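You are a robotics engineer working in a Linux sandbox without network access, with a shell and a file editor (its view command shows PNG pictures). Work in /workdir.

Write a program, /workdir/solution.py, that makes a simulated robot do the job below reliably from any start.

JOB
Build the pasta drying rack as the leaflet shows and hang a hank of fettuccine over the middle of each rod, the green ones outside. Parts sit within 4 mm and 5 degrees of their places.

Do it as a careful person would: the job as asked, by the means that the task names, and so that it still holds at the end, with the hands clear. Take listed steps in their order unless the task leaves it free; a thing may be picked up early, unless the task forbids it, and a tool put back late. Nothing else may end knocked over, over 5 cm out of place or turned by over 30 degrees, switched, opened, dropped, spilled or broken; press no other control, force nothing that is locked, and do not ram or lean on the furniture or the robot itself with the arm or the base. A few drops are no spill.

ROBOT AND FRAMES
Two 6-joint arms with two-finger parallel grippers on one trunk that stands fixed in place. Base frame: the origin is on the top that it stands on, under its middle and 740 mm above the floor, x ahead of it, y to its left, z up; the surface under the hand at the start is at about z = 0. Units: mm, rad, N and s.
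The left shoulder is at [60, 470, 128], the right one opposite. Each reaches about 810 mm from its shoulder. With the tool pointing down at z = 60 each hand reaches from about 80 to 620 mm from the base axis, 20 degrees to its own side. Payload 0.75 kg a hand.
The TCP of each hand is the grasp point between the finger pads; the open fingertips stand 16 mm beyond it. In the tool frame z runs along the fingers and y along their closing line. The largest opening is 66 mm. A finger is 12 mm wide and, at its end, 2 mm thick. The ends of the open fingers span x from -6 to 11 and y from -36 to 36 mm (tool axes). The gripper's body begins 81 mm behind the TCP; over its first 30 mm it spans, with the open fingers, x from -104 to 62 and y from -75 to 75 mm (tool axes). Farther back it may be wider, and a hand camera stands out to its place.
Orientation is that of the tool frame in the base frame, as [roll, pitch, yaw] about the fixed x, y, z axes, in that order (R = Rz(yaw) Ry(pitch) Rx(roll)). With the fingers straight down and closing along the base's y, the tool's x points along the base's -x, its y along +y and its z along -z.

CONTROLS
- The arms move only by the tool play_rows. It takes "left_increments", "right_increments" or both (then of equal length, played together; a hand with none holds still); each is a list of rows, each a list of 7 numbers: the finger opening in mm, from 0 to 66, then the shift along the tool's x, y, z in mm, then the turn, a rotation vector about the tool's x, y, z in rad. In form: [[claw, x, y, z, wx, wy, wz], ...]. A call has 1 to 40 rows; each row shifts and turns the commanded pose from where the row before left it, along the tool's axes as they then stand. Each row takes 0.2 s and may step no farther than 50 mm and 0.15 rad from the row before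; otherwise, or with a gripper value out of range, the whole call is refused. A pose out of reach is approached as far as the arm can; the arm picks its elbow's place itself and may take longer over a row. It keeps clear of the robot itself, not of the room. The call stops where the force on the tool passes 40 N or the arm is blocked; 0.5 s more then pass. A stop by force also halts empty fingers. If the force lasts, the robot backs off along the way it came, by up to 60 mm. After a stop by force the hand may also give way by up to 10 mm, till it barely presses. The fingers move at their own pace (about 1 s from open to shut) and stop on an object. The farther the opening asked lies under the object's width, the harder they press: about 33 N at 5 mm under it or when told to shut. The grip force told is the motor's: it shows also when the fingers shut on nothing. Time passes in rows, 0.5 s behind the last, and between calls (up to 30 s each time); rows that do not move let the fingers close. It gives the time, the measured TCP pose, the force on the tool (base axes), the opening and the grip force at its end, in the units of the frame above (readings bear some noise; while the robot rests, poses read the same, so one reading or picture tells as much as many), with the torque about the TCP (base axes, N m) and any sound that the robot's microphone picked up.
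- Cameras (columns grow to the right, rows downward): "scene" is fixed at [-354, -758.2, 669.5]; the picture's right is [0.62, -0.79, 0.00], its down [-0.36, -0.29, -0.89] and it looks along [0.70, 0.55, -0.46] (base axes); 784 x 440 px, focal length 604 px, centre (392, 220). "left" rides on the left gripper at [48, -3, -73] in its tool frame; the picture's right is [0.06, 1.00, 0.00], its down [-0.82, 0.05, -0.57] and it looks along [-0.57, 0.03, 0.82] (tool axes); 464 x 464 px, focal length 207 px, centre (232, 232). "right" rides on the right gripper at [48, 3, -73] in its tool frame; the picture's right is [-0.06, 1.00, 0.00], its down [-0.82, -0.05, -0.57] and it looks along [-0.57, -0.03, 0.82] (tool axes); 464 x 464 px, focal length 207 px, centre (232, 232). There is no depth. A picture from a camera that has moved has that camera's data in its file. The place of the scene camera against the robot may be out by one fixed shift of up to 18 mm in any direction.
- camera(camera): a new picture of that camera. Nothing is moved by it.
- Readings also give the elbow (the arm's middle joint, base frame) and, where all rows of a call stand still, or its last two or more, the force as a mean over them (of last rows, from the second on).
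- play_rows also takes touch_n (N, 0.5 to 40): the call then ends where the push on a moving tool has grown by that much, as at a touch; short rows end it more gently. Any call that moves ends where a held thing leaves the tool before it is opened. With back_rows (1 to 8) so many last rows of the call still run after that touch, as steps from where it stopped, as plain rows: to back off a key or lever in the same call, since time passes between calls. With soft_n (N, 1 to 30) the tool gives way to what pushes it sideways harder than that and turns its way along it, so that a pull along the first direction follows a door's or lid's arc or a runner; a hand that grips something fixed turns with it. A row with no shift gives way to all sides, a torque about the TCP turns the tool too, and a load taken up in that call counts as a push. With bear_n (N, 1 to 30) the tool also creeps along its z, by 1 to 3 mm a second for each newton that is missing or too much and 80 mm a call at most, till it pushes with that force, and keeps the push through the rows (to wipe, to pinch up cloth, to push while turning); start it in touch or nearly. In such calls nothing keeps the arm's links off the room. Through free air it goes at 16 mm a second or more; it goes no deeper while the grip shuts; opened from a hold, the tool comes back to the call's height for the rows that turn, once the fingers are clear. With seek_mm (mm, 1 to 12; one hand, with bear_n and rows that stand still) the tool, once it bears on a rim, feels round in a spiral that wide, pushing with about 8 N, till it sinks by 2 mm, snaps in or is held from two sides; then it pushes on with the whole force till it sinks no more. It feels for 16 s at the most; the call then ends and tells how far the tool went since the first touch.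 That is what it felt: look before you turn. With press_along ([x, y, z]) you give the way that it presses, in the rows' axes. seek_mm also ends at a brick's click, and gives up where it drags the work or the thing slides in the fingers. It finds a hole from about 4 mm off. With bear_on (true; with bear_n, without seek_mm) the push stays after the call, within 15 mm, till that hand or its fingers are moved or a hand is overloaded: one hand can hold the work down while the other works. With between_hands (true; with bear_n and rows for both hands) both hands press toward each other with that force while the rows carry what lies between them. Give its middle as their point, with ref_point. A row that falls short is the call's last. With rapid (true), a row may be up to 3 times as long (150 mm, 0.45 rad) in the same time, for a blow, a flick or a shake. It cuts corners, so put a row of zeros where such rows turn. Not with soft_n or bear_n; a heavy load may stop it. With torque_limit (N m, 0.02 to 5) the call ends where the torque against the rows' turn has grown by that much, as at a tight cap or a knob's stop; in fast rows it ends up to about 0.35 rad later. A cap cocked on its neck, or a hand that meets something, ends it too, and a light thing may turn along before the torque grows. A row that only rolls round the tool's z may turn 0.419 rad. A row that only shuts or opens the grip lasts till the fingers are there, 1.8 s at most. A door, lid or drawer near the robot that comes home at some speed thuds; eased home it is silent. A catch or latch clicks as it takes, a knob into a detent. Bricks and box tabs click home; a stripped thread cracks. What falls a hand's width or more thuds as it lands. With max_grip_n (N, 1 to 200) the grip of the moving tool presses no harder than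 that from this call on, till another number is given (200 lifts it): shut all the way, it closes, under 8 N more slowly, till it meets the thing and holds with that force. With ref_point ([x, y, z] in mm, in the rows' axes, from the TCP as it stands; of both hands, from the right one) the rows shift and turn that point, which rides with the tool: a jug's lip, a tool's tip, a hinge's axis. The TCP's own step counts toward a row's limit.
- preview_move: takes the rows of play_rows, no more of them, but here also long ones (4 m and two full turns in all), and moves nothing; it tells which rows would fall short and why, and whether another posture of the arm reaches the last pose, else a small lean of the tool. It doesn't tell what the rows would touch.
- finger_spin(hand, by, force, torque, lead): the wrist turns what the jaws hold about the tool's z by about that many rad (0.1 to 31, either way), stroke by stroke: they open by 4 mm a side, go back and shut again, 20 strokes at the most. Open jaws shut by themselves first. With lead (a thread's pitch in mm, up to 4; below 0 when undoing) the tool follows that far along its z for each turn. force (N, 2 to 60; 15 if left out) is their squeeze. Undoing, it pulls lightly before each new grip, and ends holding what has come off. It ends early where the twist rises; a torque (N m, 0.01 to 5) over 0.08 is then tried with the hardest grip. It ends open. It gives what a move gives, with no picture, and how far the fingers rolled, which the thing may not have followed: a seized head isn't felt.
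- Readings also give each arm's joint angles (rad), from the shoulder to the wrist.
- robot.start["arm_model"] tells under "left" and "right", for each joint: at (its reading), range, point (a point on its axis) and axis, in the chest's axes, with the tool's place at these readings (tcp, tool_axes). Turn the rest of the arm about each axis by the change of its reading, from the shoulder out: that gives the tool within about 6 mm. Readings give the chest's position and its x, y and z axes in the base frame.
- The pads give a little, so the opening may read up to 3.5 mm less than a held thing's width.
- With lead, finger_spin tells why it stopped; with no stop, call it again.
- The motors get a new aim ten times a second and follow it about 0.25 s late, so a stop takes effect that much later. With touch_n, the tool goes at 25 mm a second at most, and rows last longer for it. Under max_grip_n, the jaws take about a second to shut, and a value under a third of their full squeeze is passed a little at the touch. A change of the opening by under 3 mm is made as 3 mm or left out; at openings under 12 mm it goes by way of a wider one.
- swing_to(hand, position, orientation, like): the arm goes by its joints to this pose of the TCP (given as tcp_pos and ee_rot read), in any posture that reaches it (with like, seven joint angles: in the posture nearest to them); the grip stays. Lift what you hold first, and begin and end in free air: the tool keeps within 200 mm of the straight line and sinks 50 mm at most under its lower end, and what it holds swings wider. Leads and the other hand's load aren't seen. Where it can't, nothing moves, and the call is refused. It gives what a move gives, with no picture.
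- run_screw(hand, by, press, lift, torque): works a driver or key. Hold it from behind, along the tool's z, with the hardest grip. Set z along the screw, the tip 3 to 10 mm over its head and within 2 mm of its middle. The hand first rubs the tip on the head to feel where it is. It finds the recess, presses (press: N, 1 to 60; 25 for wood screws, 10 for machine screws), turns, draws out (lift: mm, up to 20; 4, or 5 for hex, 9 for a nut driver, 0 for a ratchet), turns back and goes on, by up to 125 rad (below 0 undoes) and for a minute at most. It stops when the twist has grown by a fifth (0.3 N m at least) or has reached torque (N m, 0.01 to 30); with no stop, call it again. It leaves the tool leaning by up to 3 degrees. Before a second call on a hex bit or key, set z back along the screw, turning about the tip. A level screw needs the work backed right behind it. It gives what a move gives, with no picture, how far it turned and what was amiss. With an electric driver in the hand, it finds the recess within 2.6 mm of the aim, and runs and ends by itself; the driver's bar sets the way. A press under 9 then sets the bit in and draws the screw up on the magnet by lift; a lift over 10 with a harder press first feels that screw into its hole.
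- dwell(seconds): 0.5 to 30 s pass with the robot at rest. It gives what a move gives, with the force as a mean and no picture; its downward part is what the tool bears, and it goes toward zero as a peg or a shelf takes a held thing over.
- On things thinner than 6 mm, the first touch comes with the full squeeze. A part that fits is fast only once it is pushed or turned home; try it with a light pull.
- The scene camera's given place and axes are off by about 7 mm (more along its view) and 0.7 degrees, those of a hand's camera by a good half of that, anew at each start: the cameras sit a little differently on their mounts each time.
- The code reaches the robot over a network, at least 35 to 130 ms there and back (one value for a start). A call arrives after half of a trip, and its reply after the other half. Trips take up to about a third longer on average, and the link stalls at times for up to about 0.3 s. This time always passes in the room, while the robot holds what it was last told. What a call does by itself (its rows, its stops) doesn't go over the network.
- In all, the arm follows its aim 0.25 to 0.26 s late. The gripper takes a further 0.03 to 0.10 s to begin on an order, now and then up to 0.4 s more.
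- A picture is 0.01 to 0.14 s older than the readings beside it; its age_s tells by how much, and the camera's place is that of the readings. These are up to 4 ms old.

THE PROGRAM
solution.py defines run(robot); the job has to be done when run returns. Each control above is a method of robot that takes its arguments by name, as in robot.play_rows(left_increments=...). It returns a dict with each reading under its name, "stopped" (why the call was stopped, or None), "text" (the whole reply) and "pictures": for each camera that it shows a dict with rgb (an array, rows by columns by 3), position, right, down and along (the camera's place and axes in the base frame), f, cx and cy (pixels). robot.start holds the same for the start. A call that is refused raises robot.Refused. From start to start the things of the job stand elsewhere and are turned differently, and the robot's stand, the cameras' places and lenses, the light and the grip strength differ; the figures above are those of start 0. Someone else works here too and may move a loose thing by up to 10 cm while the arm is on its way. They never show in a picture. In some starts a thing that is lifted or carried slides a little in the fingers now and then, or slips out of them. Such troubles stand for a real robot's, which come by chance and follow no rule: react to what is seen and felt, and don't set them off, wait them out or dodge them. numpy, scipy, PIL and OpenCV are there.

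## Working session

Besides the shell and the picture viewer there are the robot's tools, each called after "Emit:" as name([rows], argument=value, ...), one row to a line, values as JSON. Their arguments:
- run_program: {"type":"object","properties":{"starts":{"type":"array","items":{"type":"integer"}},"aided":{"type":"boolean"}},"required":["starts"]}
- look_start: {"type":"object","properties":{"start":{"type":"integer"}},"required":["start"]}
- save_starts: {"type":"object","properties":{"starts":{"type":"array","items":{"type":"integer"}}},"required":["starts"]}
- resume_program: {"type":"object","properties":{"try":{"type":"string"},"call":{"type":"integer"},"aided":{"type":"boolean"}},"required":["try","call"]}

Start 0 reads:
time: 0.0
left_tcp_pos: [286.9, 27.9, 226.9]
left_ee_rot: [3.128, -0.007, 3.138]
left_ft_force: [0.5, -1.7, 1.0]
left_torque: [0.03, 0.02, -0.02]
left_gripper_width: 65.9
left_gripper_force: 0.1
left_joint angles: [1.096, 0.562, 0.0, 0.752, 0.002, 1.845, 1.093]
left_elbow: [156.1, 283.0, 349.9]
right_tcp_pos: [317.3, -271.7, 251.9]
right_ee_rot: [-3.133, -0.011, -3.14]
right_ft_force: [0.6, 0.1, -0.1]
right_torque: [-0.02, 0.02, -0.02]
right_gripper_width: 65.9
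right_gripper_force: 0.1
right_joint angles: [0.656, -0.103, 0.0, 1.609, 0.0, 1.649, 0.653]
right_elbow: [82.9, -453.0, 432.9]
chest position: [0.0, -0.1, 128.0]
chest axes: [[1.0, 0.0, 0.0], [0.0, 1.0, 0.0], [0.0, 0.0, 1.0]]
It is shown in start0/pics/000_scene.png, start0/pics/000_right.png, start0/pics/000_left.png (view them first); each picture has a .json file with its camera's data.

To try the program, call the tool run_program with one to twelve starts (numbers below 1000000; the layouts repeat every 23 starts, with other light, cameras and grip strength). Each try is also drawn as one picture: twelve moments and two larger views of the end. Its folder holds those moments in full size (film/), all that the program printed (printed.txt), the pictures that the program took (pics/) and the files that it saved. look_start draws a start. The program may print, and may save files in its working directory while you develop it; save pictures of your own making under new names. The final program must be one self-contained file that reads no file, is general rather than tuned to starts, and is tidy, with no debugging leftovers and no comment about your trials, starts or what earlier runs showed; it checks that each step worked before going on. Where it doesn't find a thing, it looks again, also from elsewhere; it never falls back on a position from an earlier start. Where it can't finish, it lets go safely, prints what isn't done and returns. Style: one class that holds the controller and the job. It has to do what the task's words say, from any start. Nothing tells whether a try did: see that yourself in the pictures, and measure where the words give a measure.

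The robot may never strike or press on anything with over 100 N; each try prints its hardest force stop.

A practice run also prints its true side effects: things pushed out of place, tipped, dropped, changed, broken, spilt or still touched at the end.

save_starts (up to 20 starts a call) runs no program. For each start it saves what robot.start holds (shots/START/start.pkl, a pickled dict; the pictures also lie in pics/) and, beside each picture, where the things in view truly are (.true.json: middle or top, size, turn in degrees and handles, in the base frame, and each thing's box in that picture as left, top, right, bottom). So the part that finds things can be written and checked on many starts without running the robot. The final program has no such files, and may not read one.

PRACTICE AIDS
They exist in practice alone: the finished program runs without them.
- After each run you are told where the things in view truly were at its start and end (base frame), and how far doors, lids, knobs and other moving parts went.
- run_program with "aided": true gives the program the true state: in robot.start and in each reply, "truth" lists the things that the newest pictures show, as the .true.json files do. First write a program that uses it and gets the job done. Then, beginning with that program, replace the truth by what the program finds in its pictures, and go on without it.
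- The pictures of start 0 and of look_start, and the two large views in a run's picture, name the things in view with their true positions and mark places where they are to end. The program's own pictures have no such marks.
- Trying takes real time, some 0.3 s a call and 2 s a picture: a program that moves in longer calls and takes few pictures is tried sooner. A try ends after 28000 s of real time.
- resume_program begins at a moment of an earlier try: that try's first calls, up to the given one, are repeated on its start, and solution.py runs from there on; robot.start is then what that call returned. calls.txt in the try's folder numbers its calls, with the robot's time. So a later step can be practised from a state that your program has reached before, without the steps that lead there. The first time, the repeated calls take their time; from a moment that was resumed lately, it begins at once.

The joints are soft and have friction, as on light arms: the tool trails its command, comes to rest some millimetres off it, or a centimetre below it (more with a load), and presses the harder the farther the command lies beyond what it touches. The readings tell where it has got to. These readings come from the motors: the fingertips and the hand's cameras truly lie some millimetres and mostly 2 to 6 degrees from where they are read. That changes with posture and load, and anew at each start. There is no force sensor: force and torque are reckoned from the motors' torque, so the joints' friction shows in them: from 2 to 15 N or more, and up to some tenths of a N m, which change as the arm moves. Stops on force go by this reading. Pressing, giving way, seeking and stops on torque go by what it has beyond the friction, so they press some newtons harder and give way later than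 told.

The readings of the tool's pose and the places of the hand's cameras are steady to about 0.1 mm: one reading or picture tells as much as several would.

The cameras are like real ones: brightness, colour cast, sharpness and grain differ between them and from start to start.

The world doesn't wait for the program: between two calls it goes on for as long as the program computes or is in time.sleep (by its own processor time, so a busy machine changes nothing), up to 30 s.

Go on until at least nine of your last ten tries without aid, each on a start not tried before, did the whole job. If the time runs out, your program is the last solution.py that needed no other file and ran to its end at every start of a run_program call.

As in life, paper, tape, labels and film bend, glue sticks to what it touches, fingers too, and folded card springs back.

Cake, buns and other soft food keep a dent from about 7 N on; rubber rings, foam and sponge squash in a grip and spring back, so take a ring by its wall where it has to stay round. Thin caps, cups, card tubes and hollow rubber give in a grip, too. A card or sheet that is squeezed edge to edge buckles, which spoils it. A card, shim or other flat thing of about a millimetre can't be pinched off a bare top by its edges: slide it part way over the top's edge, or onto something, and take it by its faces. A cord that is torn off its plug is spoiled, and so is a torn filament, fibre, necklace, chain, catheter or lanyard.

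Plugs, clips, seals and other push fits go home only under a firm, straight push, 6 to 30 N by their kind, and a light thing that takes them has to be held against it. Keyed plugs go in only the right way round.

```bash
cd /workdir && ls -laR . | head -50 && cat start0/pics/*.json; nproc; free -g; python3 -c "import cv2, numpy, scipy; print(cv2.__version__, numpy.__version__, scipy.__version__)"
```

```text
.:
total 16
drwxr-xr-x  4 agent agent 4096 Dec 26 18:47 .
drwxr-xr-x 22 root  root  4096 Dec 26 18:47 ..
drwxr-xr-x  2 agent agent 4096 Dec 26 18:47 pics
drwxr-xr-x  3 agent agent 4096 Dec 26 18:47 start0

./pics:
total 8
drwxr-xr-x 2 agent agent 4096 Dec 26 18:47 .
drwxr-xr-x 4 agent agent 4096 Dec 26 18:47 ..

./start0:
total 12
drwxr-xr-x 3 agent agent 4096 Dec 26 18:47 .
drwxr-xr-x 4 agent agent 4096 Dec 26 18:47 ..
drwxr-xr-x 2 agent agent 4096 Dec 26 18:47 pics

./start0/pics:
total 1184
drwxr-xr-x 2 agent agent   4096 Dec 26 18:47 .
drwxr-xr-x 3 agent agent   4096 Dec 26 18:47 ..
-rw-r--r-- 1 agent agent    193 Jan  1  1970 000_left.json
-rw-r--r-- 1 agent agent 272795 Jan  1  1970 000_left.png
-rw-r--r-- 1 agent agent    198 Jan  1  1970 000_right.json
-rw-r--r-- 1 agent agent 342237 Jan  1  1970 000_right.png
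-rw-r--r-- 1 agent agent    195 Jan  1  1970 000_scene.json
-rw-r--r-- 1 agent agent 570401 Jan  1  1970 000_scene.png
{"position": [239.8, 24.4, 299.3], "right": [-0.0561, 0.9983, 0.0152], "down": [0.8212, 0.0375, 0.5694], "along": [0.568, 0.0444, -0.8219], "f": 207.2, "cx": 232.0, "cy": 232.0, "age_s": 0.043}{"position": [269.6, -268.6, 324.7], "right": [0.0564, 0.9983, -0.0091], "down": [0.8228, -0.0414, 0.5669], "along": [0.5655, -0.0395, -0.8238], "f": 207.2, "cx": 232.0, "cy": 232.0, "age_s": 0.045}{"position": [-354.0, -758.2, 669.5], "right": [0.6194, -0.7851, 0.0], "down": [-0.365, -0.288, -0.8854], "along": [0.6951, 0.5484, -0.4649], "f": 604.4, "cx": 392.0, "cy": 220.0, "age_s": 0.054}2
               total        used        free      shared  buff/cache   available
Mem:               3           0           3           0           0           3
Swap:              0           0           0
4.12.0 2.3.5 1.16.1
```

View /workdir/start0/pics/000_scene.png

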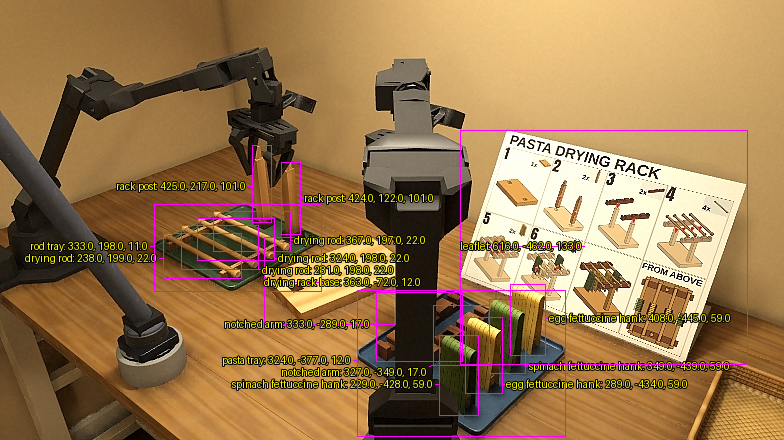

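View /workdir/start0/pics/000_right.png

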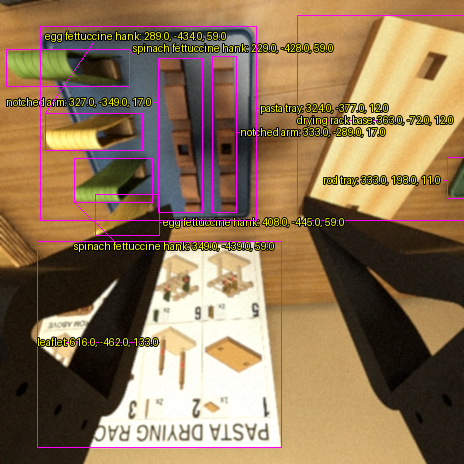

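View /workdir/start0/pics/000_left.png

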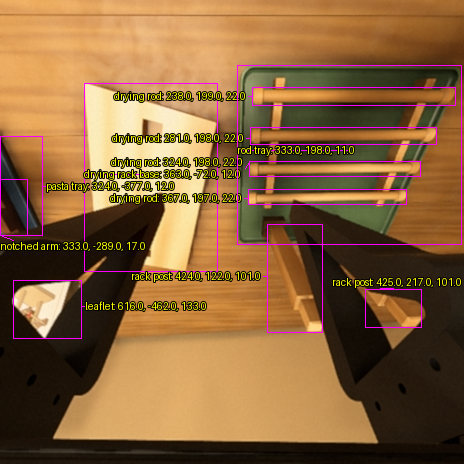

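Emit:
save_starts(starts=[0,1,2,3,4,5,6,7,8,9,10,11])

```text
shots/0: start.pkl, pics/000_scene.true.json, pics/000_right.true.json, pics/000_left.true.json
shots/1: start.pkl, pics/000_scene.true.json, pics/000_right.true.json, pics/000_left.true.json
shots/2: start.pkl, pics/000_scene.true.json, pics/000_right.true.json, pics/000_left.true.json
shots/3: start.pkl, pics/000_scene.true.json, pics/000_right.true.json, pics/000_left.true.json
shots/4: start.pkl, pics/000_scene.true.json, pics/000_right.true.json, pics/000_left.true.json
shots/5: start.pkl, pics/000_scene.true.json, pics/000_right.true.json, pics/000_left.true.json
shots/6: start.pkl, pics/000_scene.true.json, pics/000_right.true.json, pics/000_left.true.json
shots/7: start.pkl, pics/000_scene.true.json, pics/000_right.true.json, pics/000_left.true.json
shots/8: start.pkl, pics/000_scene.true.json, pics/000_right.true.json, pics/000_left.true.json
shots/9: start.pkl, pics/000_scene.true.json, pics/000_right.true.json, pics/000_left.true.json
shots/10: start.pkl, pics/000_scene.true.json, pics/000_right.true.json, pics/000_left.true.json
shots/11: start.pkl, pics/000_scene.true.json, pics/000_right.true.json, pics/000_left.true.json
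```

Emit:
look_start(start=1)

```text
time: 0.0
left_tcp_pos: [349.2, 48.1, 226.1]
left_ee_rot: [3.127, -0.009, 3.136]
left_ft_force: [0.8, 0.4, 0.1]
left_torque: [0.06, 0.04, 0.0]
left_gripper_width: 66.0
left_gripper_force: 0.1
left_joint angles: [0.97, 0.663, 0.0, 0.576, 0.0, 1.922, 0.963]
left_elbow: [190.9, 279.2, 328.0]
right_tcp_pos: [294.5, -195.2, 285.4]
right_ee_rot: [-3.133, -0.01, -3.136]
right_ft_force: [0.3, -0.1, 1.3]
right_torque: [0.04, -0.01, 0.02]
right_gripper_width: 66.0
right_gripper_force: 0.1
right_joint angles: [0.864, 0.035, 0.0, 1.337, 0.002, 1.784, 0.857]
right_elbow: [106.0, -417.0, 426.0]
chest position: [-0.1, 0.0, 128.0]
chest axes: [[1.0, 0.0004, 0.0], [-0.0004, 1.0, 0.0], [0.0, 0.0, 1.0]]
pictures: runs/002_start1/pics/000_scene.png, runs/002_start1/pics/000_right.png, runs/002_start1/pics/000_left.png
```

```bash
cd /workdir && ls shots/0 shots/0/pics && cat shots/0/pics/000_scene.true.json && python3 -c "
import pickle
s=pickle.load(open('shots/0/start.pkl','rb'))
for k,v in s.items():
    if k=='pictures':
        for c,p in v.items(): print(c,{a:(b if a!='rgb' else b.shape) for a,b in p.items()})
    else: print(k,v)
"
```

```text
shots/0:
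pics
start.pkl

shots/0/pics:
000_left.json
000_left.png
000_left.true.json
000_right.json
000_right.png
000_right.true.json
000_scene.json
000_scene.png
000_scene.true.json
{"time_s": 0.0, "things": [{"name": "drying rack base", "centre": [363.0, -72.0, 12.0], "size": [250.0, 150.0, 24.0], "yaw": 164.0, "tilt": 0, "foot_top_z": [0.0, 24.0], "box": [264, 237, 395, 324]}, {"name": "rack post", "centre": [425.0, 217.0, 101.0], "size": [22.0, 22.0, 194.0], "yaw": -91.0, "tilt": 0, "foot_top_z": [4.0, 198.0], "box": [252, 145, 271, 222]}, {"name": "notched arm", "centre": [333.0, -289.0, 17.0], "size": [24.0, 196.0, 26.0], "yaw": -95.0, "tilt": 0, "foot_top_z": [4.0, 30.0], "box": [376, 292, 462, 361]}, {"name": "rack post", "centre": [424.0, 122.0, 101.0], "size": [22.0, 22.0, 194.0], "yaw": -91.0, "tilt": 0, "foot_top_z": [4.0, 198.0], "box": [281, 162, 300, 234]}, {"name": "notched arm", "centre": [327.0, -349.0, 17.0], "size": [24.0, 196.0, 26.0], "yaw": -95.0, "tilt": 0, "foot_top_z": [4.0, 30.0], "box": [433, 305, 489, 365]}, {"name": "drying rod", "centre": [238.0, 199.0, 22.0], "size": [242.0, 18.0, 18.0], "yaw": -91.0, "tilt": 0, "foot_top_z": [13.0, 31.0], "box": [163, 233, 241, 278]}, {"name": "spinach fettuccine hank", "centre": [229.0, -428.0, 59.0], "size": [50.0, 30.0, 110.0], "yaw": -95.0, "tilt": 0, "foot_top_z": [4.0, 114.0], "box": [439, 335, 478, 415]}, {"name": "drying rod", "centre": [281.0, 198.0, 22.0], "size": [242.0, 18.0, 18.0], "yaw": -91.0, "tilt": 0, "foot_top_z": [13.0, 31.0], "box": [181, 225, 258, 269]}, {"name": "egg fettuccine hank", "centre": [289.0, -434.0, 59.0], "size": [50.0, 30.0, 110.0], "yaw": -95.0, "tilt": 0, "foot_top_z": [4.0, 114.0], "box": [465, 317, 502, 393]}, {"name": "drying rod", "centre": [324.0, 198.0, 22.0], "size": [242.0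, 18.0, 18.0], "yaw": -91.0, "tilt": 0, "foot_top_z": [13.0, 31.0], "box": [197, 218, 274, 260]}, {"name": "egg fettuccine hank", "centre": [408.0, -445.0, 59.0], "size": [50.0, 30.0, 110.0], "yaw": -95.0, "tilt": 0, "foot_top_z": [4.0, 114.0], "box": [510, 284, 545, 355]}, {"name": "drying rod", "centre": [367.0, 197.0, 22.0], "size": [242.0, 18.0, 18.0], "yaw": -91.0, "tilt": 0, "foot_top_z": [13.0, 31.0], "box": [213, 211, 290, 251]}, {"name": "spinach fettuccine hank", "centre": [349.0, -439.0, 59.0], "size": [50.0, 30.0, 110.0], "yaw": -95.0, "tilt": 0, "foot_top_z": [4.0, 114.0], "box": [489, 299, 525, 373]}, {"name": "pasta tray", "centre": [324.0, -377.0, 12.0], "size": [250.0, 250.0, 24.0], "yaw": -95.0, "tilt": 0, "foot_top_z": [0.0, 24.0], "box": [357, 290, 565, 436]}, {"name": "rod tray", "centre": [333.0, 198.0, 11.0], "size": [270.0, 250.0, 22.0], "yaw": -91.0, "tilt": 0, "foot_top_z": [0.0, 22.0], "box": [154, 204, 321, 291]}, {"name": "leaflet", "centre": [616.0, -462.0, 133.0], "size": [420.0, 193.0, 265.0], "yaw": -89.0, "tilt": 0, "foot_top_z": [0.0, 265.0], "box": [460, 130, 747, 364]}]}stopped None
text time: 0.0
left_tcp_pos: [286.9, 27.9, 226.9]
left_ee_rot: [3.128, -0.007, 3.138]
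left_ft_force: [0.5, -1.7, 1.0]
left_torque: [0.03, 0.02, -0.02]
left_gripper_width: 65.9
left_gripper_force: 0.1
left_joint angles: [1.096, 0.562, 0.0, 0.752, 0.002, 1.845, 1.093]
left_elbow: [156.1, 283.0, 349.9]
right_tcp_pos: [317.3, -271.7, 251.9]
right_ee_rot: [-3.133, -0.011, -3.14]
right_ft_force: [0.6, 0.1, -0.1]
right_torque: [-0.02, 0.02, -0.02]
right_gripper_width: 65.9
right_gripper_force: 0.1
right_joint angles: [0.656, -0.103, 0.0, 1.609, 0.0, 1.649, 0.653]
right_elbow: [82.9, -453.0, 432.9]
chest position: [0.0, -0.1, 128.0]
chest axes: [[1.0, 0.0, 0.0], [0.0, 1.0, 0.0], [0.0, 0.0, 1.0]]
time 0.0
left_tcp_pos [286.9, 27.9, 226.9]
left_ee_rot [3.128, -0.007, 3.138]
left_ft_force [0.5, -1.7, 1.0]
left_torque [0.03, 0.02, -0.02]
left_gripper_width 65.9
left_gripper_force 0.1
left_joint angles [1.096, 0.562, 0.0, 0.752, 0.002, 1.845, 1.093]
left_elbow [156.1, 283.0, 349.9]
right_tcp_pos [317.3, -271.7, 251.9]
right_ee_rot [-3.133, -0.011, -3.14]
right_ft_force [0.6, 0.1, -0.1]
right_torque [-0.02, 0.02, -0.02]
right_gripper_width 65.9
right_gripper_force 0.1
right_joint angles [0.656, -0.103, 0.0, 1.609, 0.0, 1.649, 0.653]
right_elbow [82.9, -453.0, 432.9]
chest position [0.0, -0.1, 128.0]
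chest axes [[1.0, 0.0, 0.0], [0.0, 1.0, 0.0], [0.0, 0.0, 1.0]]
scene {'position': array([-354. , -758.2,  669.5]), 'right': array([ 0.6194, -0.7851,  0.    ]), 'down': array([-0.365 , -0.288 , -0.8854]), 'along': array([ 0.6951,  0.5484, -0.4649]), 'f': 604.4, 'cx': 392.0, 'cy': 220.0, 'age_s': 0.054, 'rgb': (440, 784, 3)}
right {'position': array([ 269.6, -268.6,  324.7]), 'right': array([ 0.0564,  0.9983, -0.0091]), 'down': array([ 0.8228, -0.0414,  0.5669]), 'along': array([ 0.5655, -0.0395, -0.8238]), 'f': 207.2, 'cx': 232.0, 'cy': 232.0, 'age_s': 0.045, 'rgb': (464, 464, 3)}
left {'position': array([239.8,  24.4, 299.3]), 'right': array([-0.0561,  0.9983,  0.0152]), 'down': array([0.8212, 0.0375, 0.5694]), 'along': array([ 0.568 ,  0.0444, -0.8219]), 'f': 207.2, 'cx': 232.0, 'cy': 232.0, 'age_s': 0.043, 'rgb': (464, 464, 3)}
arm_model {'left': {'at': [1.09659, 0.56147, 0.0, 0.75189, 0.00087, 1.84499, 1.09188], 'range': [[-3.05433, 3.05433], [-1.81514, 1.22173], [0.0, 0.0], [0.03491, 3.10669], [-3.05433, 3.05433], [-1.8326, 2.19911], [-3.05433, 3.05433]], 'point': [[60.0, 470.0, -48.0], [60.0, 470.0, 0.0], [60.0, 470.0, 0.0], [155.9, 283.0, 222.3], [244.2, 111.0, 273.2], [288.4, 24.9, 298.6], [287.5, 26.4, 193.9]], 'axis': [[0.0, 0.0, -1.0], [0.8897, 0.4566, 0.0], [0.0, 0.0, 0.0], [0.8897, 0.4566, 0.0], [-0.4415, 0.8604, -0.2546], [0.8898, 0.4564, -0.0009], [0.0084, -0.0145, 0.9999]], 'slides': [False, False, False, False, False, False, False], 'tcp': [286.8, 27.8, 98.9], 'tool_axes': [[-1.0, 0.0042, 0.0077], [0.0043, 0.9999, 0.0145], [-0.0076, 0.0145, -0.9999]]}, 'right': {'at': [0.65659, -0.10263, 0.0, 1.60972, 0.00017, 1.64916, 0.6531], 'range': [[-3.05433, 3.05433], [-1.81514, 1.22173], [0.0, 0.0], [0.03491, 3.10669], [-3.05433, 3.05433], [-1.8326, 2.19911], [-3.05433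, 3.05433]], 'point': [[60.0, -470.0, -48.0], [60.0, -470.0, 0.0], [60.0, -470.0, 0.0], [82.6, -452.6, 304.6], [240.7, -330.8, 317.3], [319.7, -269.8, 323.6], [318.5, -270.8, 218.9]], 'axis': [[0.0, 0.0, 1.0], [-0.6104, 0.7921, 0.0], [0.0, 0.0, 0.0], [-0.6104, 0.7921, 0.0], [0.7905, 0.6092, 0.0636], [-0.6104, 0.7921, 0.0002], [-0.0118, -0.0088, -0.9999]], 'slides': [False, False, False, False, False, False, False], 'tcp': [317.4, -271.6, 123.9], 'tool_axes': [[-0.9999, -0.0026, 0.011], [-0.0027, 1.0, -0.0088], [-0.011, -0.0088, -0.9999]]}}
```

View /workdir/runs/002_start1/pics/000_scene.png

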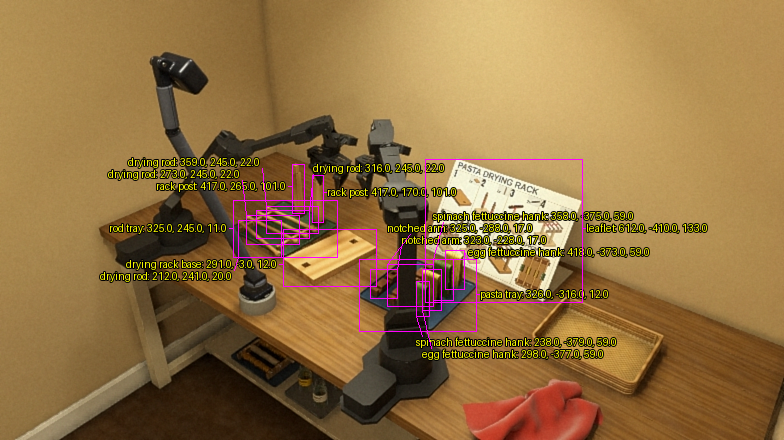

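Emit:
save_starts(starts=[12,13,14,15,16,17,18,19,20,21,22])

```text
shots/12: start.pkl, pics/000_scene.true.json, pics/000_right.true.json, pics/000_left.true.json
shots/13: start.pkl, pics/000_scene.true.json, pics/000_right.true.json, pics/000_left.true.json
shots/14: start.pkl, pics/000_scene.true.json, pics/000_right.true.json, pics/000_left.true.json
shots/15: start.pkl, pics/000_scene.true.json, pics/000_right.true.json, pics/000_left.true.json
shots/16: start.pkl, pics/000_scene.true.json, pics/000_right.true.json, pics/000_left.true.json
shots/17: start.pkl, pics/000_scene.true.json, pics/000_right.true.json, pics/000_left.true.json
shots/18: start.pkl, pics/000_scene.true.json, pics/000_right.true.json, pics/000_left.true.json
shots/19: start.pkl, pics/000_scene.true.json, pics/000_right.true.json, pics/000_left.true.json
shots/20: start.pkl, pics/000_scene.true.json, pics/000_right.true.json, pics/000_left.true.json
shots/21: start.pkl, pics/000_scene.true.json, pics/000_right.true.json, pics/000_left.true.json
shots/22: start.pkl, pics/000_scene.true.json, pics/000_right.true.json, pics/000_left.true.json
```

```bash
cd /workdir && mkdir -p v && python3 -c "
from PIL import Image
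im=Image.open('shots/0/pics/000_scene.png')
im.crop((440,110,784,380)).resize((1376,1080),Image.LANCZOS).save('v/leaf.png')
im.crop((140,130,580,440)).resize((1320,930),Image.LANCZOS).save('v/a.png')
"

```

```text
(no output)
```

View /workdir/v/leaf.png

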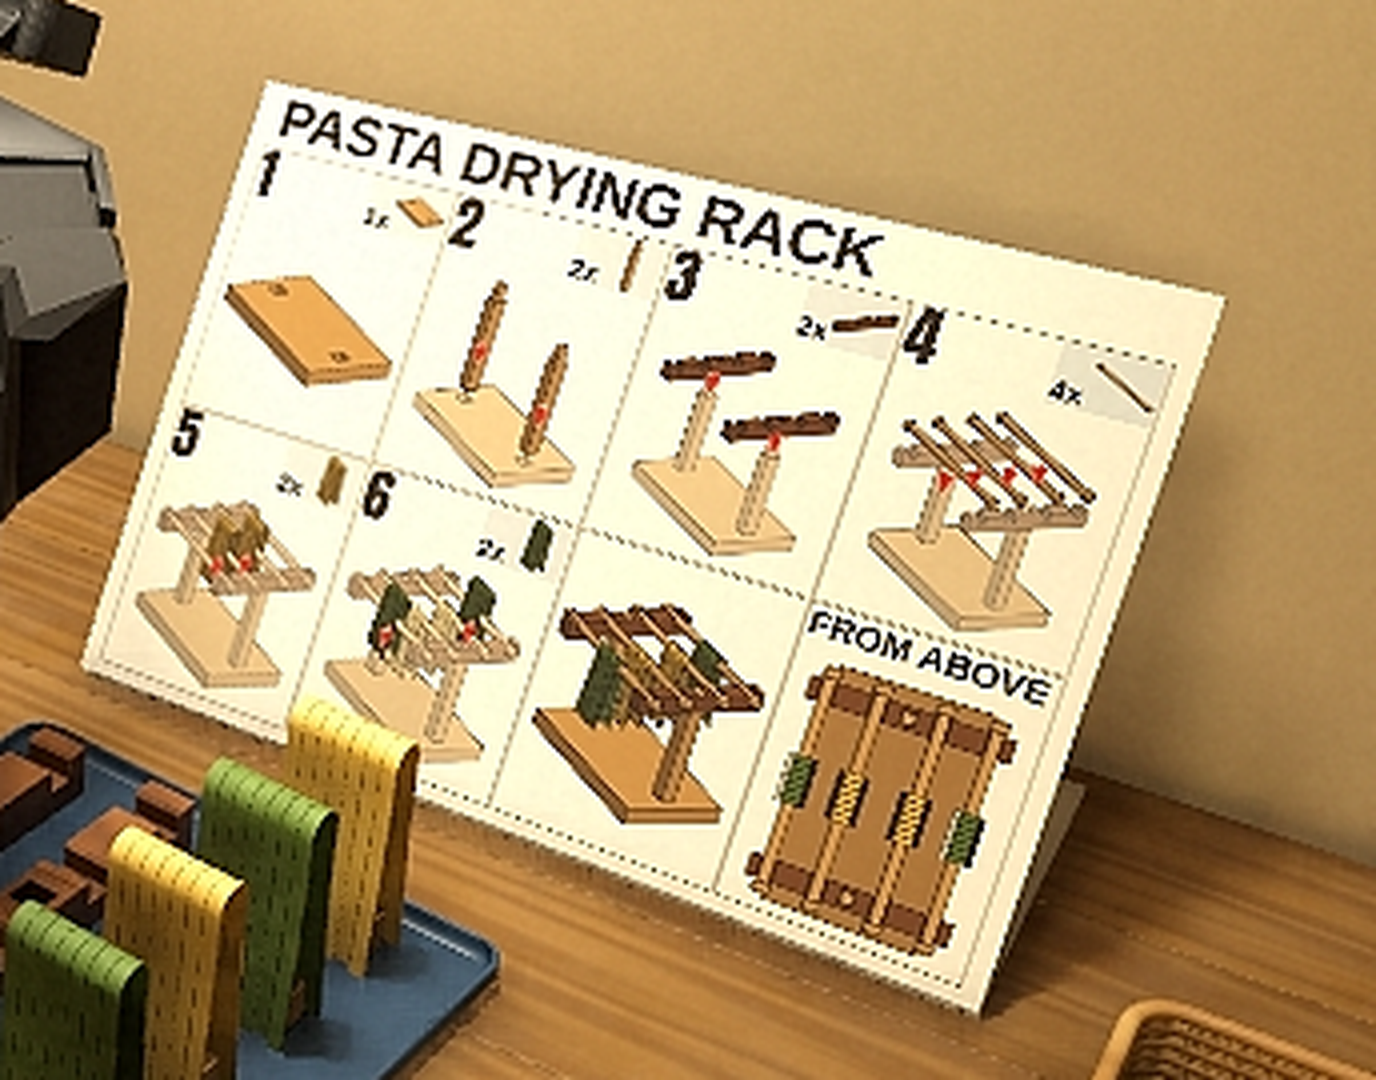

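View /workdir/v/a.png

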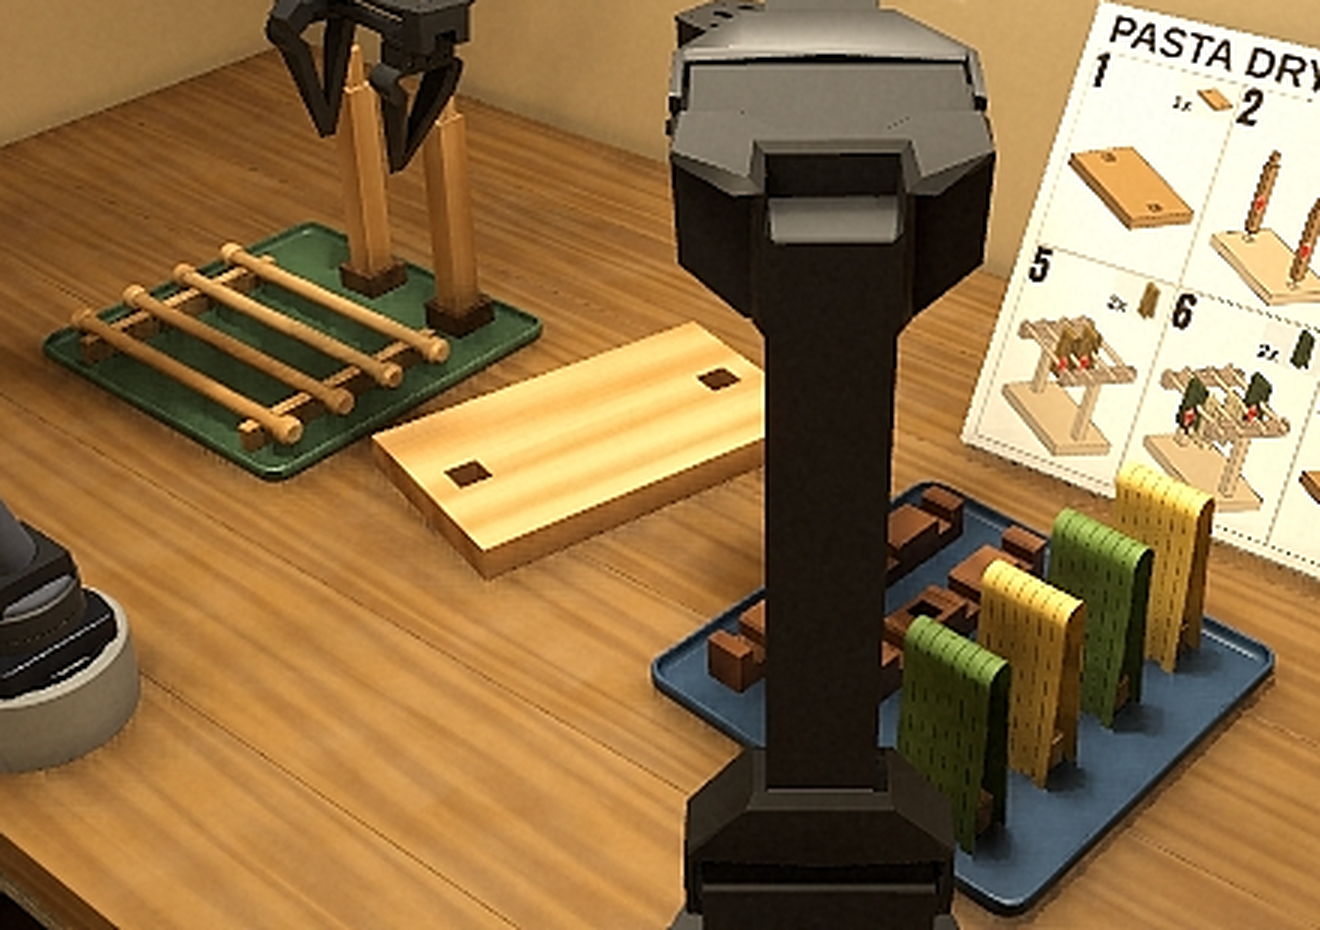

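```bash
cd /workdir && python3 -c "
import json,pickle,glob
for s in range(23):
    T={}
    for c in ['scene','left','right']:
        for t in json.load(open(f'shots/{s}/pics/000_{c}.true.json'))['things']:
            T[(t['name'],tuple(t['centre']))]=t
    st=pickle.load(open(f'shots/{s}/start.pkl','rb'))
    p=st['pictures']['scene']
    print('==',s,'L',st['left_tcp_pos'],'R',st['right_tcp_pos'],'cam',p['position'],p['f'], 'hf',st['pictures']['left']['f'],st['pictures']['right']['f'], st['arm_model']['left']['point'][1],st['arm_model']['right']['point'][1])
    by={}
    for k,t in sorted(T.items()):
        by.setdefault(t['name'],[]).append(t)
    for n,ts in by.items():
        print('  ',n[:14],' '.join('(%d,%d,%d|%d)'%(*t['centre'],t['yaw']) for t in ts), ts[0]['size'] if s<3 else '')
"

```

```text
== 0 L [286.9, 27.9, 226.9] R [317.3, -271.7, 251.9] cam [-354.  -758.2  669.5] 604.4 hf 207.2 207.2 [60.0, 470.0, 0.0] [60.0, -470.0, 0.0]
   drying rack ba (363,-72,12|164) [250.0, 150.0, 24.0]
   drying rod (238,199,22|-91) (281,198,22|-91) (324,198,22|-91) (367,197,22|-91) [242.0, 18.0, 18.0]
   egg fettuccine (289,-434,59|-95) (408,-445,59|-95) [50.0, 30.0, 110.0]
   leaflet (616,-462,133|-89) [420.0, 193.0, 265.0]
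   notched arm (327,-349,17|-95) (333,-289,17|-95) [24.0, 196.0, 26.0]
   pasta tray (324,-377,12|-95) [250.0, 250.0, 24.0]
   rack post (424,122,101|-91) (425,217,101|-91) [22.0, 22.0, 194.0]
   rod tray (333,198,11|-91) [270.0, 250.0, 22.0]
   spinach fettuc (229,-428,59|-95) (349,-439,59|-95) [50.0, 30.0, 110.0]
== 1 L [349.2, 48.1, 226.1] R [294.5, -195.2, 285.4] cam [ -826.3 -1113.5  1066.2] 604.4 hf 207.2 207.2 [60.0, 470.0, 0.0] [60.0, -470.0, 0.0]
   drying rack ba (291,-3,12|173) [250.0, 150.0, 24.0]
   drying rod (212,241,20|-101) (273,245,22|-90) (316,245,22|-90) (359,245,22|-90) [242.0, 18.0, 18.0]
   egg fettuccine (298,-377,59|-88) (418,-373,59|-88) [50.0, 30.0, 110.0]
   leaflet (612,-410,133|-92) [420.0, 193.0, 265.0]
   notched arm (323,-228,17|-88) (325,-288,17|-88) [24.0, 196.0, 26.0]
   pasta tray (326,-316,12|-88) [250.0, 250.0, 24.0]
   rack post (417,170,101|-90) (417,265,101|-90) [22.0, 22.0, 194.0]
   rod tray (325,245,11|-90) [270.0, 250.0, 22.0]
   spinach fettuc (238,-379,59|-88) (358,-375,59|-88) [50.0, 30.0, 110.0]
== 2 L [286.7, 25.1, 225.9] R [287.5, -206.2, 297.4] cam [ -434.6 -1212.1  1284.6] 604.4 hf 207.2 207.2 [60.0, 470.0, 0.0] [60.0, -470.0, 0.0]
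   drying rack ba (395,-64,12|-86) [250.0, 150.0, 24.0]
   drying rod (230,245,22|-90) (273,245,22|-90) (316,245,22|-90) (359,245,22|-90) [242.0, 18.0, 18.0]
   egg fettuccine (295,-395,59|-90) (415,-395,59|-90) [50.0, 30.0, 110.0]
   leaflet (610,-380,133|-90) [420.0, 193.0, 265.0]
   notched arm (325,-307,17|-90) (325,-247,17|-90) [24.0, 196.0, 26.0]
   pasta tray (325,-335,12|-90) [250.0, 250.0, 24.0]
   rack post (417,170,101|-90) (417,265,101|-90) [22.0, 22.0, 194.0]
   rod tray (325,245,11|-90) [270.0, 250.0, 22.0]
   spinach fettuc (235,-395,59|-90) (355,-395,59|-90) [50.0, 30.0, 110.0]
== 3 L [350.1, 39.5, 226.7] R [344.7, -339.7, 229.0] cam [ -27.4 -757.2  874.3] 604.4 hf 207.2 207.2 [60.0, 470.0, 0.0] [60.0, -470.0, 0.0]
   drying rack ba (290,-84,12|155) 
   drying rod (230,195,22|-90) (273,195,22|-90) (316,195,22|-90) (359,195,22|-90) 
   egg fettuccine (291,-444,59|-92) (411,-448,59|-92) 
   leaflet (610,-430,133|-90) 
   notched arm (324,-357,17|-92) (326,-297,17|-92) 
   pasta tray (323,-385,12|-92) 
   rack post (417,120,101|-90) (417,215,101|-90) 
   rod tray (325,195,11|-90) 
   spinach fettuc (231,-442,59|-93) (351,-446,59|-92) 
== 4 L [345.5, 70.0, 226.9] R [340.7, -242.1, 274.2] cam [-267.7  549.3 1195. ] 604.4 hf 207.2 207.2 [60.0, 470.0, 0.0] [60.0, -470.0, 0.0]
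   drying rack ba (253,-48,12|75) 
   drying rod (230,245,22|-90) (273,245,22|-90) (316,245,22|-90) (359,245,22|-90) 
   egg fettuccine (295,-395,59|-90) (495,-415,38|90) 
   leaflet (611,-333,133|-88) 
   notched arm (325,-307,17|-90) (325,-247,17|-90) 
   pasta tray (325,-335,12|-90) 
   rack post (417,170,101|-90) (417,265,101|-90) 
   rod tray (325,245,11|-90) 
   spinach fettuc (235,-395,59|-90) (355,-395,59|-90) 
== 5 L [337.2, 103.1, 227.0] R [305.6, -177.6, 266.5] cam [ -378.1 -1045.5   836.2] 604.4 hf 207.2 207.2 [60.0, 470.0, 0.0] [60.0, -470.0, 0.0]
   drying rack ba (306,-7,12|10) 
   drying rod (230,245,22|-90) (273,245,22|-90) (316,245,22|-90) (359,245,22|-90) 
   egg fettuccine (300,-381,59|-87) (420,-375,59|-87) 
   leaflet (610,-384,133|-88) 
   notched arm (323,-232,17|-87) (325,-292,17|-87) 
   pasta tray (327,-320,12|-87) 
   rack post (417,170,101|-90) (417,265,101|-90) 
   rod tray (325,245,11|-90) 
   spinach fettuc (240,-384,59|-87) (360,-378,59|-87) 
== 6 L [287.7, 16.5, 226.4] R [359.9, -265.6, 228.4] cam [  12.5 -891.2  519.4] 604.4 hf 207.2 207.2 [60.0, 470.0, 0.0] [60.0, -470.0, 0.0]
   drying rack ba (247,-60,12|-169) 
   drying rod (230,245,22|-90) (273,245,22|-90) (316,245,22|-90) (359,245,22|-90) 
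   egg fettuccine (288,-394,59|-92) (490,-405,35|-92) 
   leaflet (614,-326,133|-91) 
   notched arm (322,-327,17|80) (325,-247,17|-92) 
   pasta tray (321,-335,12|-92) 
   rack post (417,170,101|-90) (417,265,101|-90) 
   rod tray (325,245,11|-90) 
   spinach fettuc (229,-391,59|-92) (348,-396,59|-92) 
== 7 L [395.1, 469.6, 203.3] R [299.3, -415.3, 351.5] cam [-173.8  361.1 1045.8] 553.5 hf 207.2 207.2 [60.0, 470.0, 0.0] [60.0, -470.0, 0.0]
   drying rack ba (325,-141,12|13) 
   drying rod (230,145,22|-90) (273,145,22|-90) (316,145,22|-90) (359,145,22|-90) 
   egg fettuccine (285,-458,59|-101) (403,-480,59|-101) 
   leaflet (615,-471,133|-92) 
   notched arm (331,-377,17|-101) (343,-318,17|-101) 
   pasta tray (326,-404,12|-101) 
   rack post (417,70,101|-90) (417,165,101|-90) 
   rod tray (325,145,11|-90) 
   spinach fettuc (227,-447,59|-101) (344,-469,59|-101) 
== 8 L [397.1, 470.4, 298.8] R [291.2, -400.5, 305.4] cam [-335.7 -716.9 1295.4] 604.4 hf 207.2 207.2 [60.0, 470.0, 0.0] [60.0, -470.0, 0.0]
   drying rack ba (301,-181,12|169) 
   drying rod (230,145,22|-90) (273,145,22|-90) (316,145,22|-90) (359,145,22|-90) 
   egg fettuccine (295,-495,59|-90) (415,-495,59|-90) 
   leaflet (610,-480,133|-90) 
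   notched arm (325,-407,17|-90) (325,-347,17|-90) 
   pasta tray (325,-435,12|-90) 
   rack post (417,70,101|-90) (417,165,101|-90) 
   rod tray (325,145,11|-90) 
   spinach fettuc (235,-495,59|-90) (355,-495,59|-90) 
== 9 L [344.2, 78.0, 255.0] R [241.4, -158.7, 279.5] cam [-261.6 -684.   740.6] 604.4 hf 207.2 207.2 [60.0, 470.0, 0.0] [60.0, -470.0, 0.0]
   drying rack ba (371,-29,12|156) 
   drying rod (230,245,22|-90) (273,245,22|-90) (316,245,22|-90) (359,245,22|-90) 
   egg fettuccine (295,-395,59|-90) (415,-395,59|-90) 
   notched arm (325,-247,17|-90) (369,-186,13|95) 
   pasta tray (325,-335,12|-90) 
   rack post (417,170,101|-90) (417,265,101|-90) 
   rod tray (325,245,11|-90) 
   spinach fettuc (235,-395,59|-90) (355,-395,59|-90) 
== 10 L [348.2, 55.4, 226.7] R [240.5, -160.1, 291.4] cam [ -687.5 -1050.   1258.1] 604.4 hf 207.2 207.2 [60.0, 470.0, 0.0] [60.0, -470.0, 0.0]
   drying rack ba (298,-57,12|-1) 
   drying rod (230,245,22|-90) (273,245,22|-90) (316,245,22|-90) (359,245,22|-90) 
   egg fettuccine (289,-398,59|-92) (409,-402,59|-92) 
   notched arm (322,-311,17|-92) (324,-251,17|-92) 
   pasta tray (321,-339,12|-92) 
   rack post (417,170,101|-90) (417,265,101|-90) 
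   rod tray (325,245,11|-90) 
   spinach fettuc (229,-396,59|-92) (349,-400,59|-92) 
== 11 L [348.3, 51.8, 226.2] R [306.3, -175.6, 283.5] cam [ -207.6 -1044.    965.3] 604.4 hf 207.2 207.2 [60.0, 470.0, 0.0] [60.0, -470.0, 0.0]
   drying rack ba (276,-26,12|-26) 
   drying rod (230,245,22|-90) (273,245,22|-90) (316,245,22|-90) (359,245,22|-90) 
   egg fettuccine (292,-328,59|-169) (416,-371,59|-92) 
   leaflet (610,-383,133|-90) 
   notched arm (329,-280,17|-92) (331,-220,17|-92) 
   pasta tray (328,-308,12|-92) 
   rack post (417,170,101|-90) (417,265,101|-90) 
   rod tray (325,245,11|-90) 
   spinach fettuc (236,-365,59|-92) (356,-369,59|-92) 
== 12 L [345.6, 70.2, 226.8] R [275.1, -222.0, 319.4] cam [-418.8 -980.1 1394.5] 604.4 hf 207.2 207.2 [60.0, 470.0, 0.0] [60.0, -470.0, 0.0]
   drying rack ba (249,-47,12|20) 
   drying rod (230,245,22|-90) (273,245,22|-90) (316,245,22|-90) (359,245,22|-90) 
   egg fettuccine (289,-376,59|-95) (409,-387,59|-95) 
   leaflet (613,-282,133|-92) 
   notched arm (327,-291,17|-95) (332,-231,17|-95) 
   pasta tray (324,-319,12|-95) 
   rack post (417,170,101|-90) (417,265,101|-90) 
   rod tray (325,245,11|-90) 
   spinach fettuc (230,-371,59|-95) (349,-381,59|-95) 
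== 13 L [277.9, 75.3, 273.8] R [337.8, -244.9, 228.5] cam [-481.6 -925.4  848.4] 604.4 hf 207.2 207.2 [60.0, 470.0, 0.0] [60.0, -470.0, 0.0]
   drying rack ba (367,-35,12|-16) 
   drying rod (230,242,22|-85) (273,245,22|-85) (316,249,22|-85) (359,253,22|-85) 
   egg fettuccine (295,-395,59|-90) (493,-396,39|-90) 
   leaflet (610,-380,133|-90) 
   notched arm (325,-307,17|-90) (325,-247,17|-90) 
   pasta tray (325,-335,12|-90) 
   rack post (415,278,101|-85) (423,183,101|-85) 
   rod tray (325,250,11|-85) 
   spinach fettuc (235,-395,59|-90) (355,-395,59|-90) 
== 14 L [348.5, 52.3, 226.4] R [332.5, -252.6, 228.7] cam [ -544.5 -1137.7  1274.2] 604.4 hf 207.2 207.2 [60.0, 470.0, 0.0] [60.0, -470.0, 0.0]
   drying rack ba (281,-49,12|95) 
   drying rod (230,245,22|-90) (273,245,22|-90) (316,245,22|-90) (359,245,22|-90) 
   egg fettuccine (295,-395,59|-90) (415,-395,59|-90) 
   leaflet (613,-373,133|-91) 
   notched arm (325,-307,17|-90) (325,-247,17|-90) 
   pasta tray (325,-335,12|-90) 
   rack post (417,170,101|-90) (417,265,101|-90) 
   rod tray (325,245,11|-90) 
   spinach fettuc (235,-395,59|-90) (355,-395,59|-90) 
== 15 L [341.8, 85.8, 227.0] R [361.8, -271.8, 257.0] cam [ 180.6 -947.6  707.5] 475.3 hf 207.2 207.2 [60.0, 470.0, 0.0] [60.0, -470.0, 0.0]
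   drying rack ba (253,-43,12|-96) 
   drying rod (235,249,22|-91) (278,248,22|-91) (321,248,22|-91) (364,247,22|-91) 
   egg fettuccine (296,-385,59|-90) (416,-385,59|-90) 
   leaflet (614,-429,133|-88) 
   notched arm (326,-297,17|-90) (326,-237,17|-90) 
   pasta tray (326,-325,12|-90) 
   rack post (421,171,101|-91) (422,266,101|-91) 
   rod tray (330,248,11|-91) 
   spinach fettuc (236,-385,59|-90) (356,-385,59|-90) 
== 16 L [286.4, 35.2, 271.2] R [356.3, -217.0, 228.5] cam [ 110.9 -719.9  907.1] 503.9 hf 207.2 207.2 [60.0, 470.0, 0.0] [60.0, -470.0, 0.0]
   drying rack ba (394,-52,12|-75) 
   drying rod (230,245,22|-90) (273,245,22|-90) (316,245,22|-90) (359,245,22|-90) 
   egg fettuccine (295,-398,59|-91) (415,-400,59|-91) 
   leaflet (614,-384,133|-90) 
   notched arm (326,-311,17|-91) (327,-251,17|-91) 
   pasta tray (326,-339,12|-91) 
   rack post (417,170,101|-90) (417,265,101|-90) 
   rod tray (325,245,11|-90) 
   spinach fettuc (235,-398,59|-91) (355,-399,59|-91) 
== 17 L [350.0, 41.8, 226.3] R [289.0, -201.7, 229.1] cam [-129.  -783.2 1244.6] 604.4 hf 207.2 207.2 [60.0, 470.0, 0.0] [60.0, -470.0, 0.0]
   drying rack ba (350,-48,12|125) 
   drying rod (230,245,22|-90) (273,245,22|-90) (316,245,22|-90) (359,245,22|-90) 
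   egg fettuccine (291,-397,59|-91) (411,-399,59|-91) 
   leaflet (610,-391,133|-91) 
   notched arm (322,-310,17|-91) (323,-250,17|-91) 
   pasta tray (322,-338,12|-91) 
   rack post (417,170,101|-90) (417,265,101|-90) 
   rod tray (325,245,11|-90) 
   spinach fettuc (231,-397,59|-91) (351,-398,59|-91) 
== 18 L [350.8, 34.9, 226.7] R [383.1, -389.1, 285.6] cam [ -753.3 -1125.4  1153.4] 604.4 hf 207.2 207.2 [60.0, 470.0, 0.0] [60.0, -470.0, 0.0]
   drying rack ba (333,-105,12|138) 
   drying rod (230,195,22|-90) (273,195,22|-90) (316,195,22|-90) (359,195,22|-90) 
   egg fettuccine (287,-463,59|-92) (407,-467,59|-92) 
   leaflet (618,-414,133|-90) 
   notched arm (320,-376,17|-92) (323,-316,17|-92) 
   pasta tray (319,-404,12|-92) 
   rack post (417,120,101|-90) (417,215,101|-90) 
   rod tray (325,195,11|-90) 
   spinach fettuc (228,-460,59|-92) (347,-465,59|-92) 
== 19 L [288.0, 14.3, 226.6] R [302.1, -289.6, 331.0] cam [-324.9 -724.   733.2] 604.4 hf 207.2 207.2 [60.0, 470.0, 0.0] [60.0, -470.0, 0.0]
   drying rack ba (370,-98,12|-98) 
   drying rod (230,195,22|-90) (273,195,22|-90) (316,195,22|-90) (359,195,22|-90) 
   egg fettuccine (289,-437,59|-92) (409,-442,59|-92) 
   leaflet (615,-453,133|-88) 
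   notched arm (323,-350,17|-92) (325,-290,17|-92) 
   pasta tray (321,-378,12|-92) 
   rack post (417,120,101|-90) (417,215,101|-90) 
   rod tray (325,195,11|-90) 
   spinach fettuc (228,-434,59|-92) (349,-439,59|-92) 
== 20 L [394.7, 469.9, 203.1] R [289.2, -302.8, 332.7] cam [ -629.4 -1043.1  1422.8] 604.4 hf 207.2 207.2 [60.0, 470.0, 0.0] [60.0, -470.0, 0.0]
   drying rack ba (293,-132,12|17) 
   drying rod (230,145,22|-90) (273,145,22|-90) (316,145,22|-90) (359,145,22|-90) 
   egg fettuccine (298,-483,59|-94) (418,-492,59|-94) 
   leaflet (613,-468,133|-89) 
   notched arm (335,-397,17|-94) (339,-337,17|-94) 
   pasta tray (332,-425,12|-94) 
   rack post (417,70,101|-90) (417,165,101|-90) 
   rod tray (325,145,11|-90) 
   spinach fettuc (238,-478,59|-94) (358,-487,59|-94) 
== 21 L [344.6, 72.6, 227.4] R [347.3, -231.8, 228.3] cam [ -416.4 -1088.   1413.2] 604.4 hf 207.2 207.2 [60.0, 470.0, 0.0] [60.0, -470.0, 0.0]
   drying rack ba (309,-86,12|-1) 
   drying rod (233,253,22|-91) (276,253,22|-91) (319,252,22|-91) (362,251,22|-91) 
   egg fettuccine (292,-375,59|-95) (412,-384,59|-95) 
   leaflet (610,-380,133|-90) 
   notched arm (329,-289,17|-95) (334,-229,17|-95) 
   pasta tray (327,-317,12|-95) 
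   rack post (418,175,101|-91) (420,270,101|-91) 
   rod tray (328,251,11|-91) 
   spinach fettuc (233,-370,59|-95) (352,-379,59|-95) 
== 22 L [343.8, 76.3, 226.4] R [291.7, -198.9, 262.6] cam [-528.6 -860.8  896.5] 604.4 hf 207.2 207.2 [60.0, 470.0, 0.0] [60.0, -470.0, 0.0]
   drying rack ba (249,-69,12|-13) 
   drying rod (243,244,22|-88) (286,245,22|-88) (329,247,22|-88) (372,249,22|-88) 
   egg fettuccine (293,-405,59|-95) (412,-416,59|-95) 
   leaflet (612,-373,133|-91) 
   notched arm (331,-321,17|-95) (336,-261,17|-95) 
   pasta tray (328,-348,12|-95) 
   rack post (429,271,101|-88) (433,176,101|-88) 
   rod tray (338,248,11|-88) 
   spinach fettuc (233,-400,59|-95) (353,-411,59|-95) 
```

```bash
cd /workdir && python3 -c "
from PIL import Image
for k in range(2):
    M=Image.new('RGB',(3*588,4*330))
    for i in range(12):
        s=k*12+i
        if s>22: break
        M.paste(Image.open(f'shots/{s}/pics/000_scene.png').resize((588,330),Image.LANCZOS),((i%3)*588,(i//3)*330))
    M.save(f'v/m{k}.png')
"

```

```text
(no output)
```

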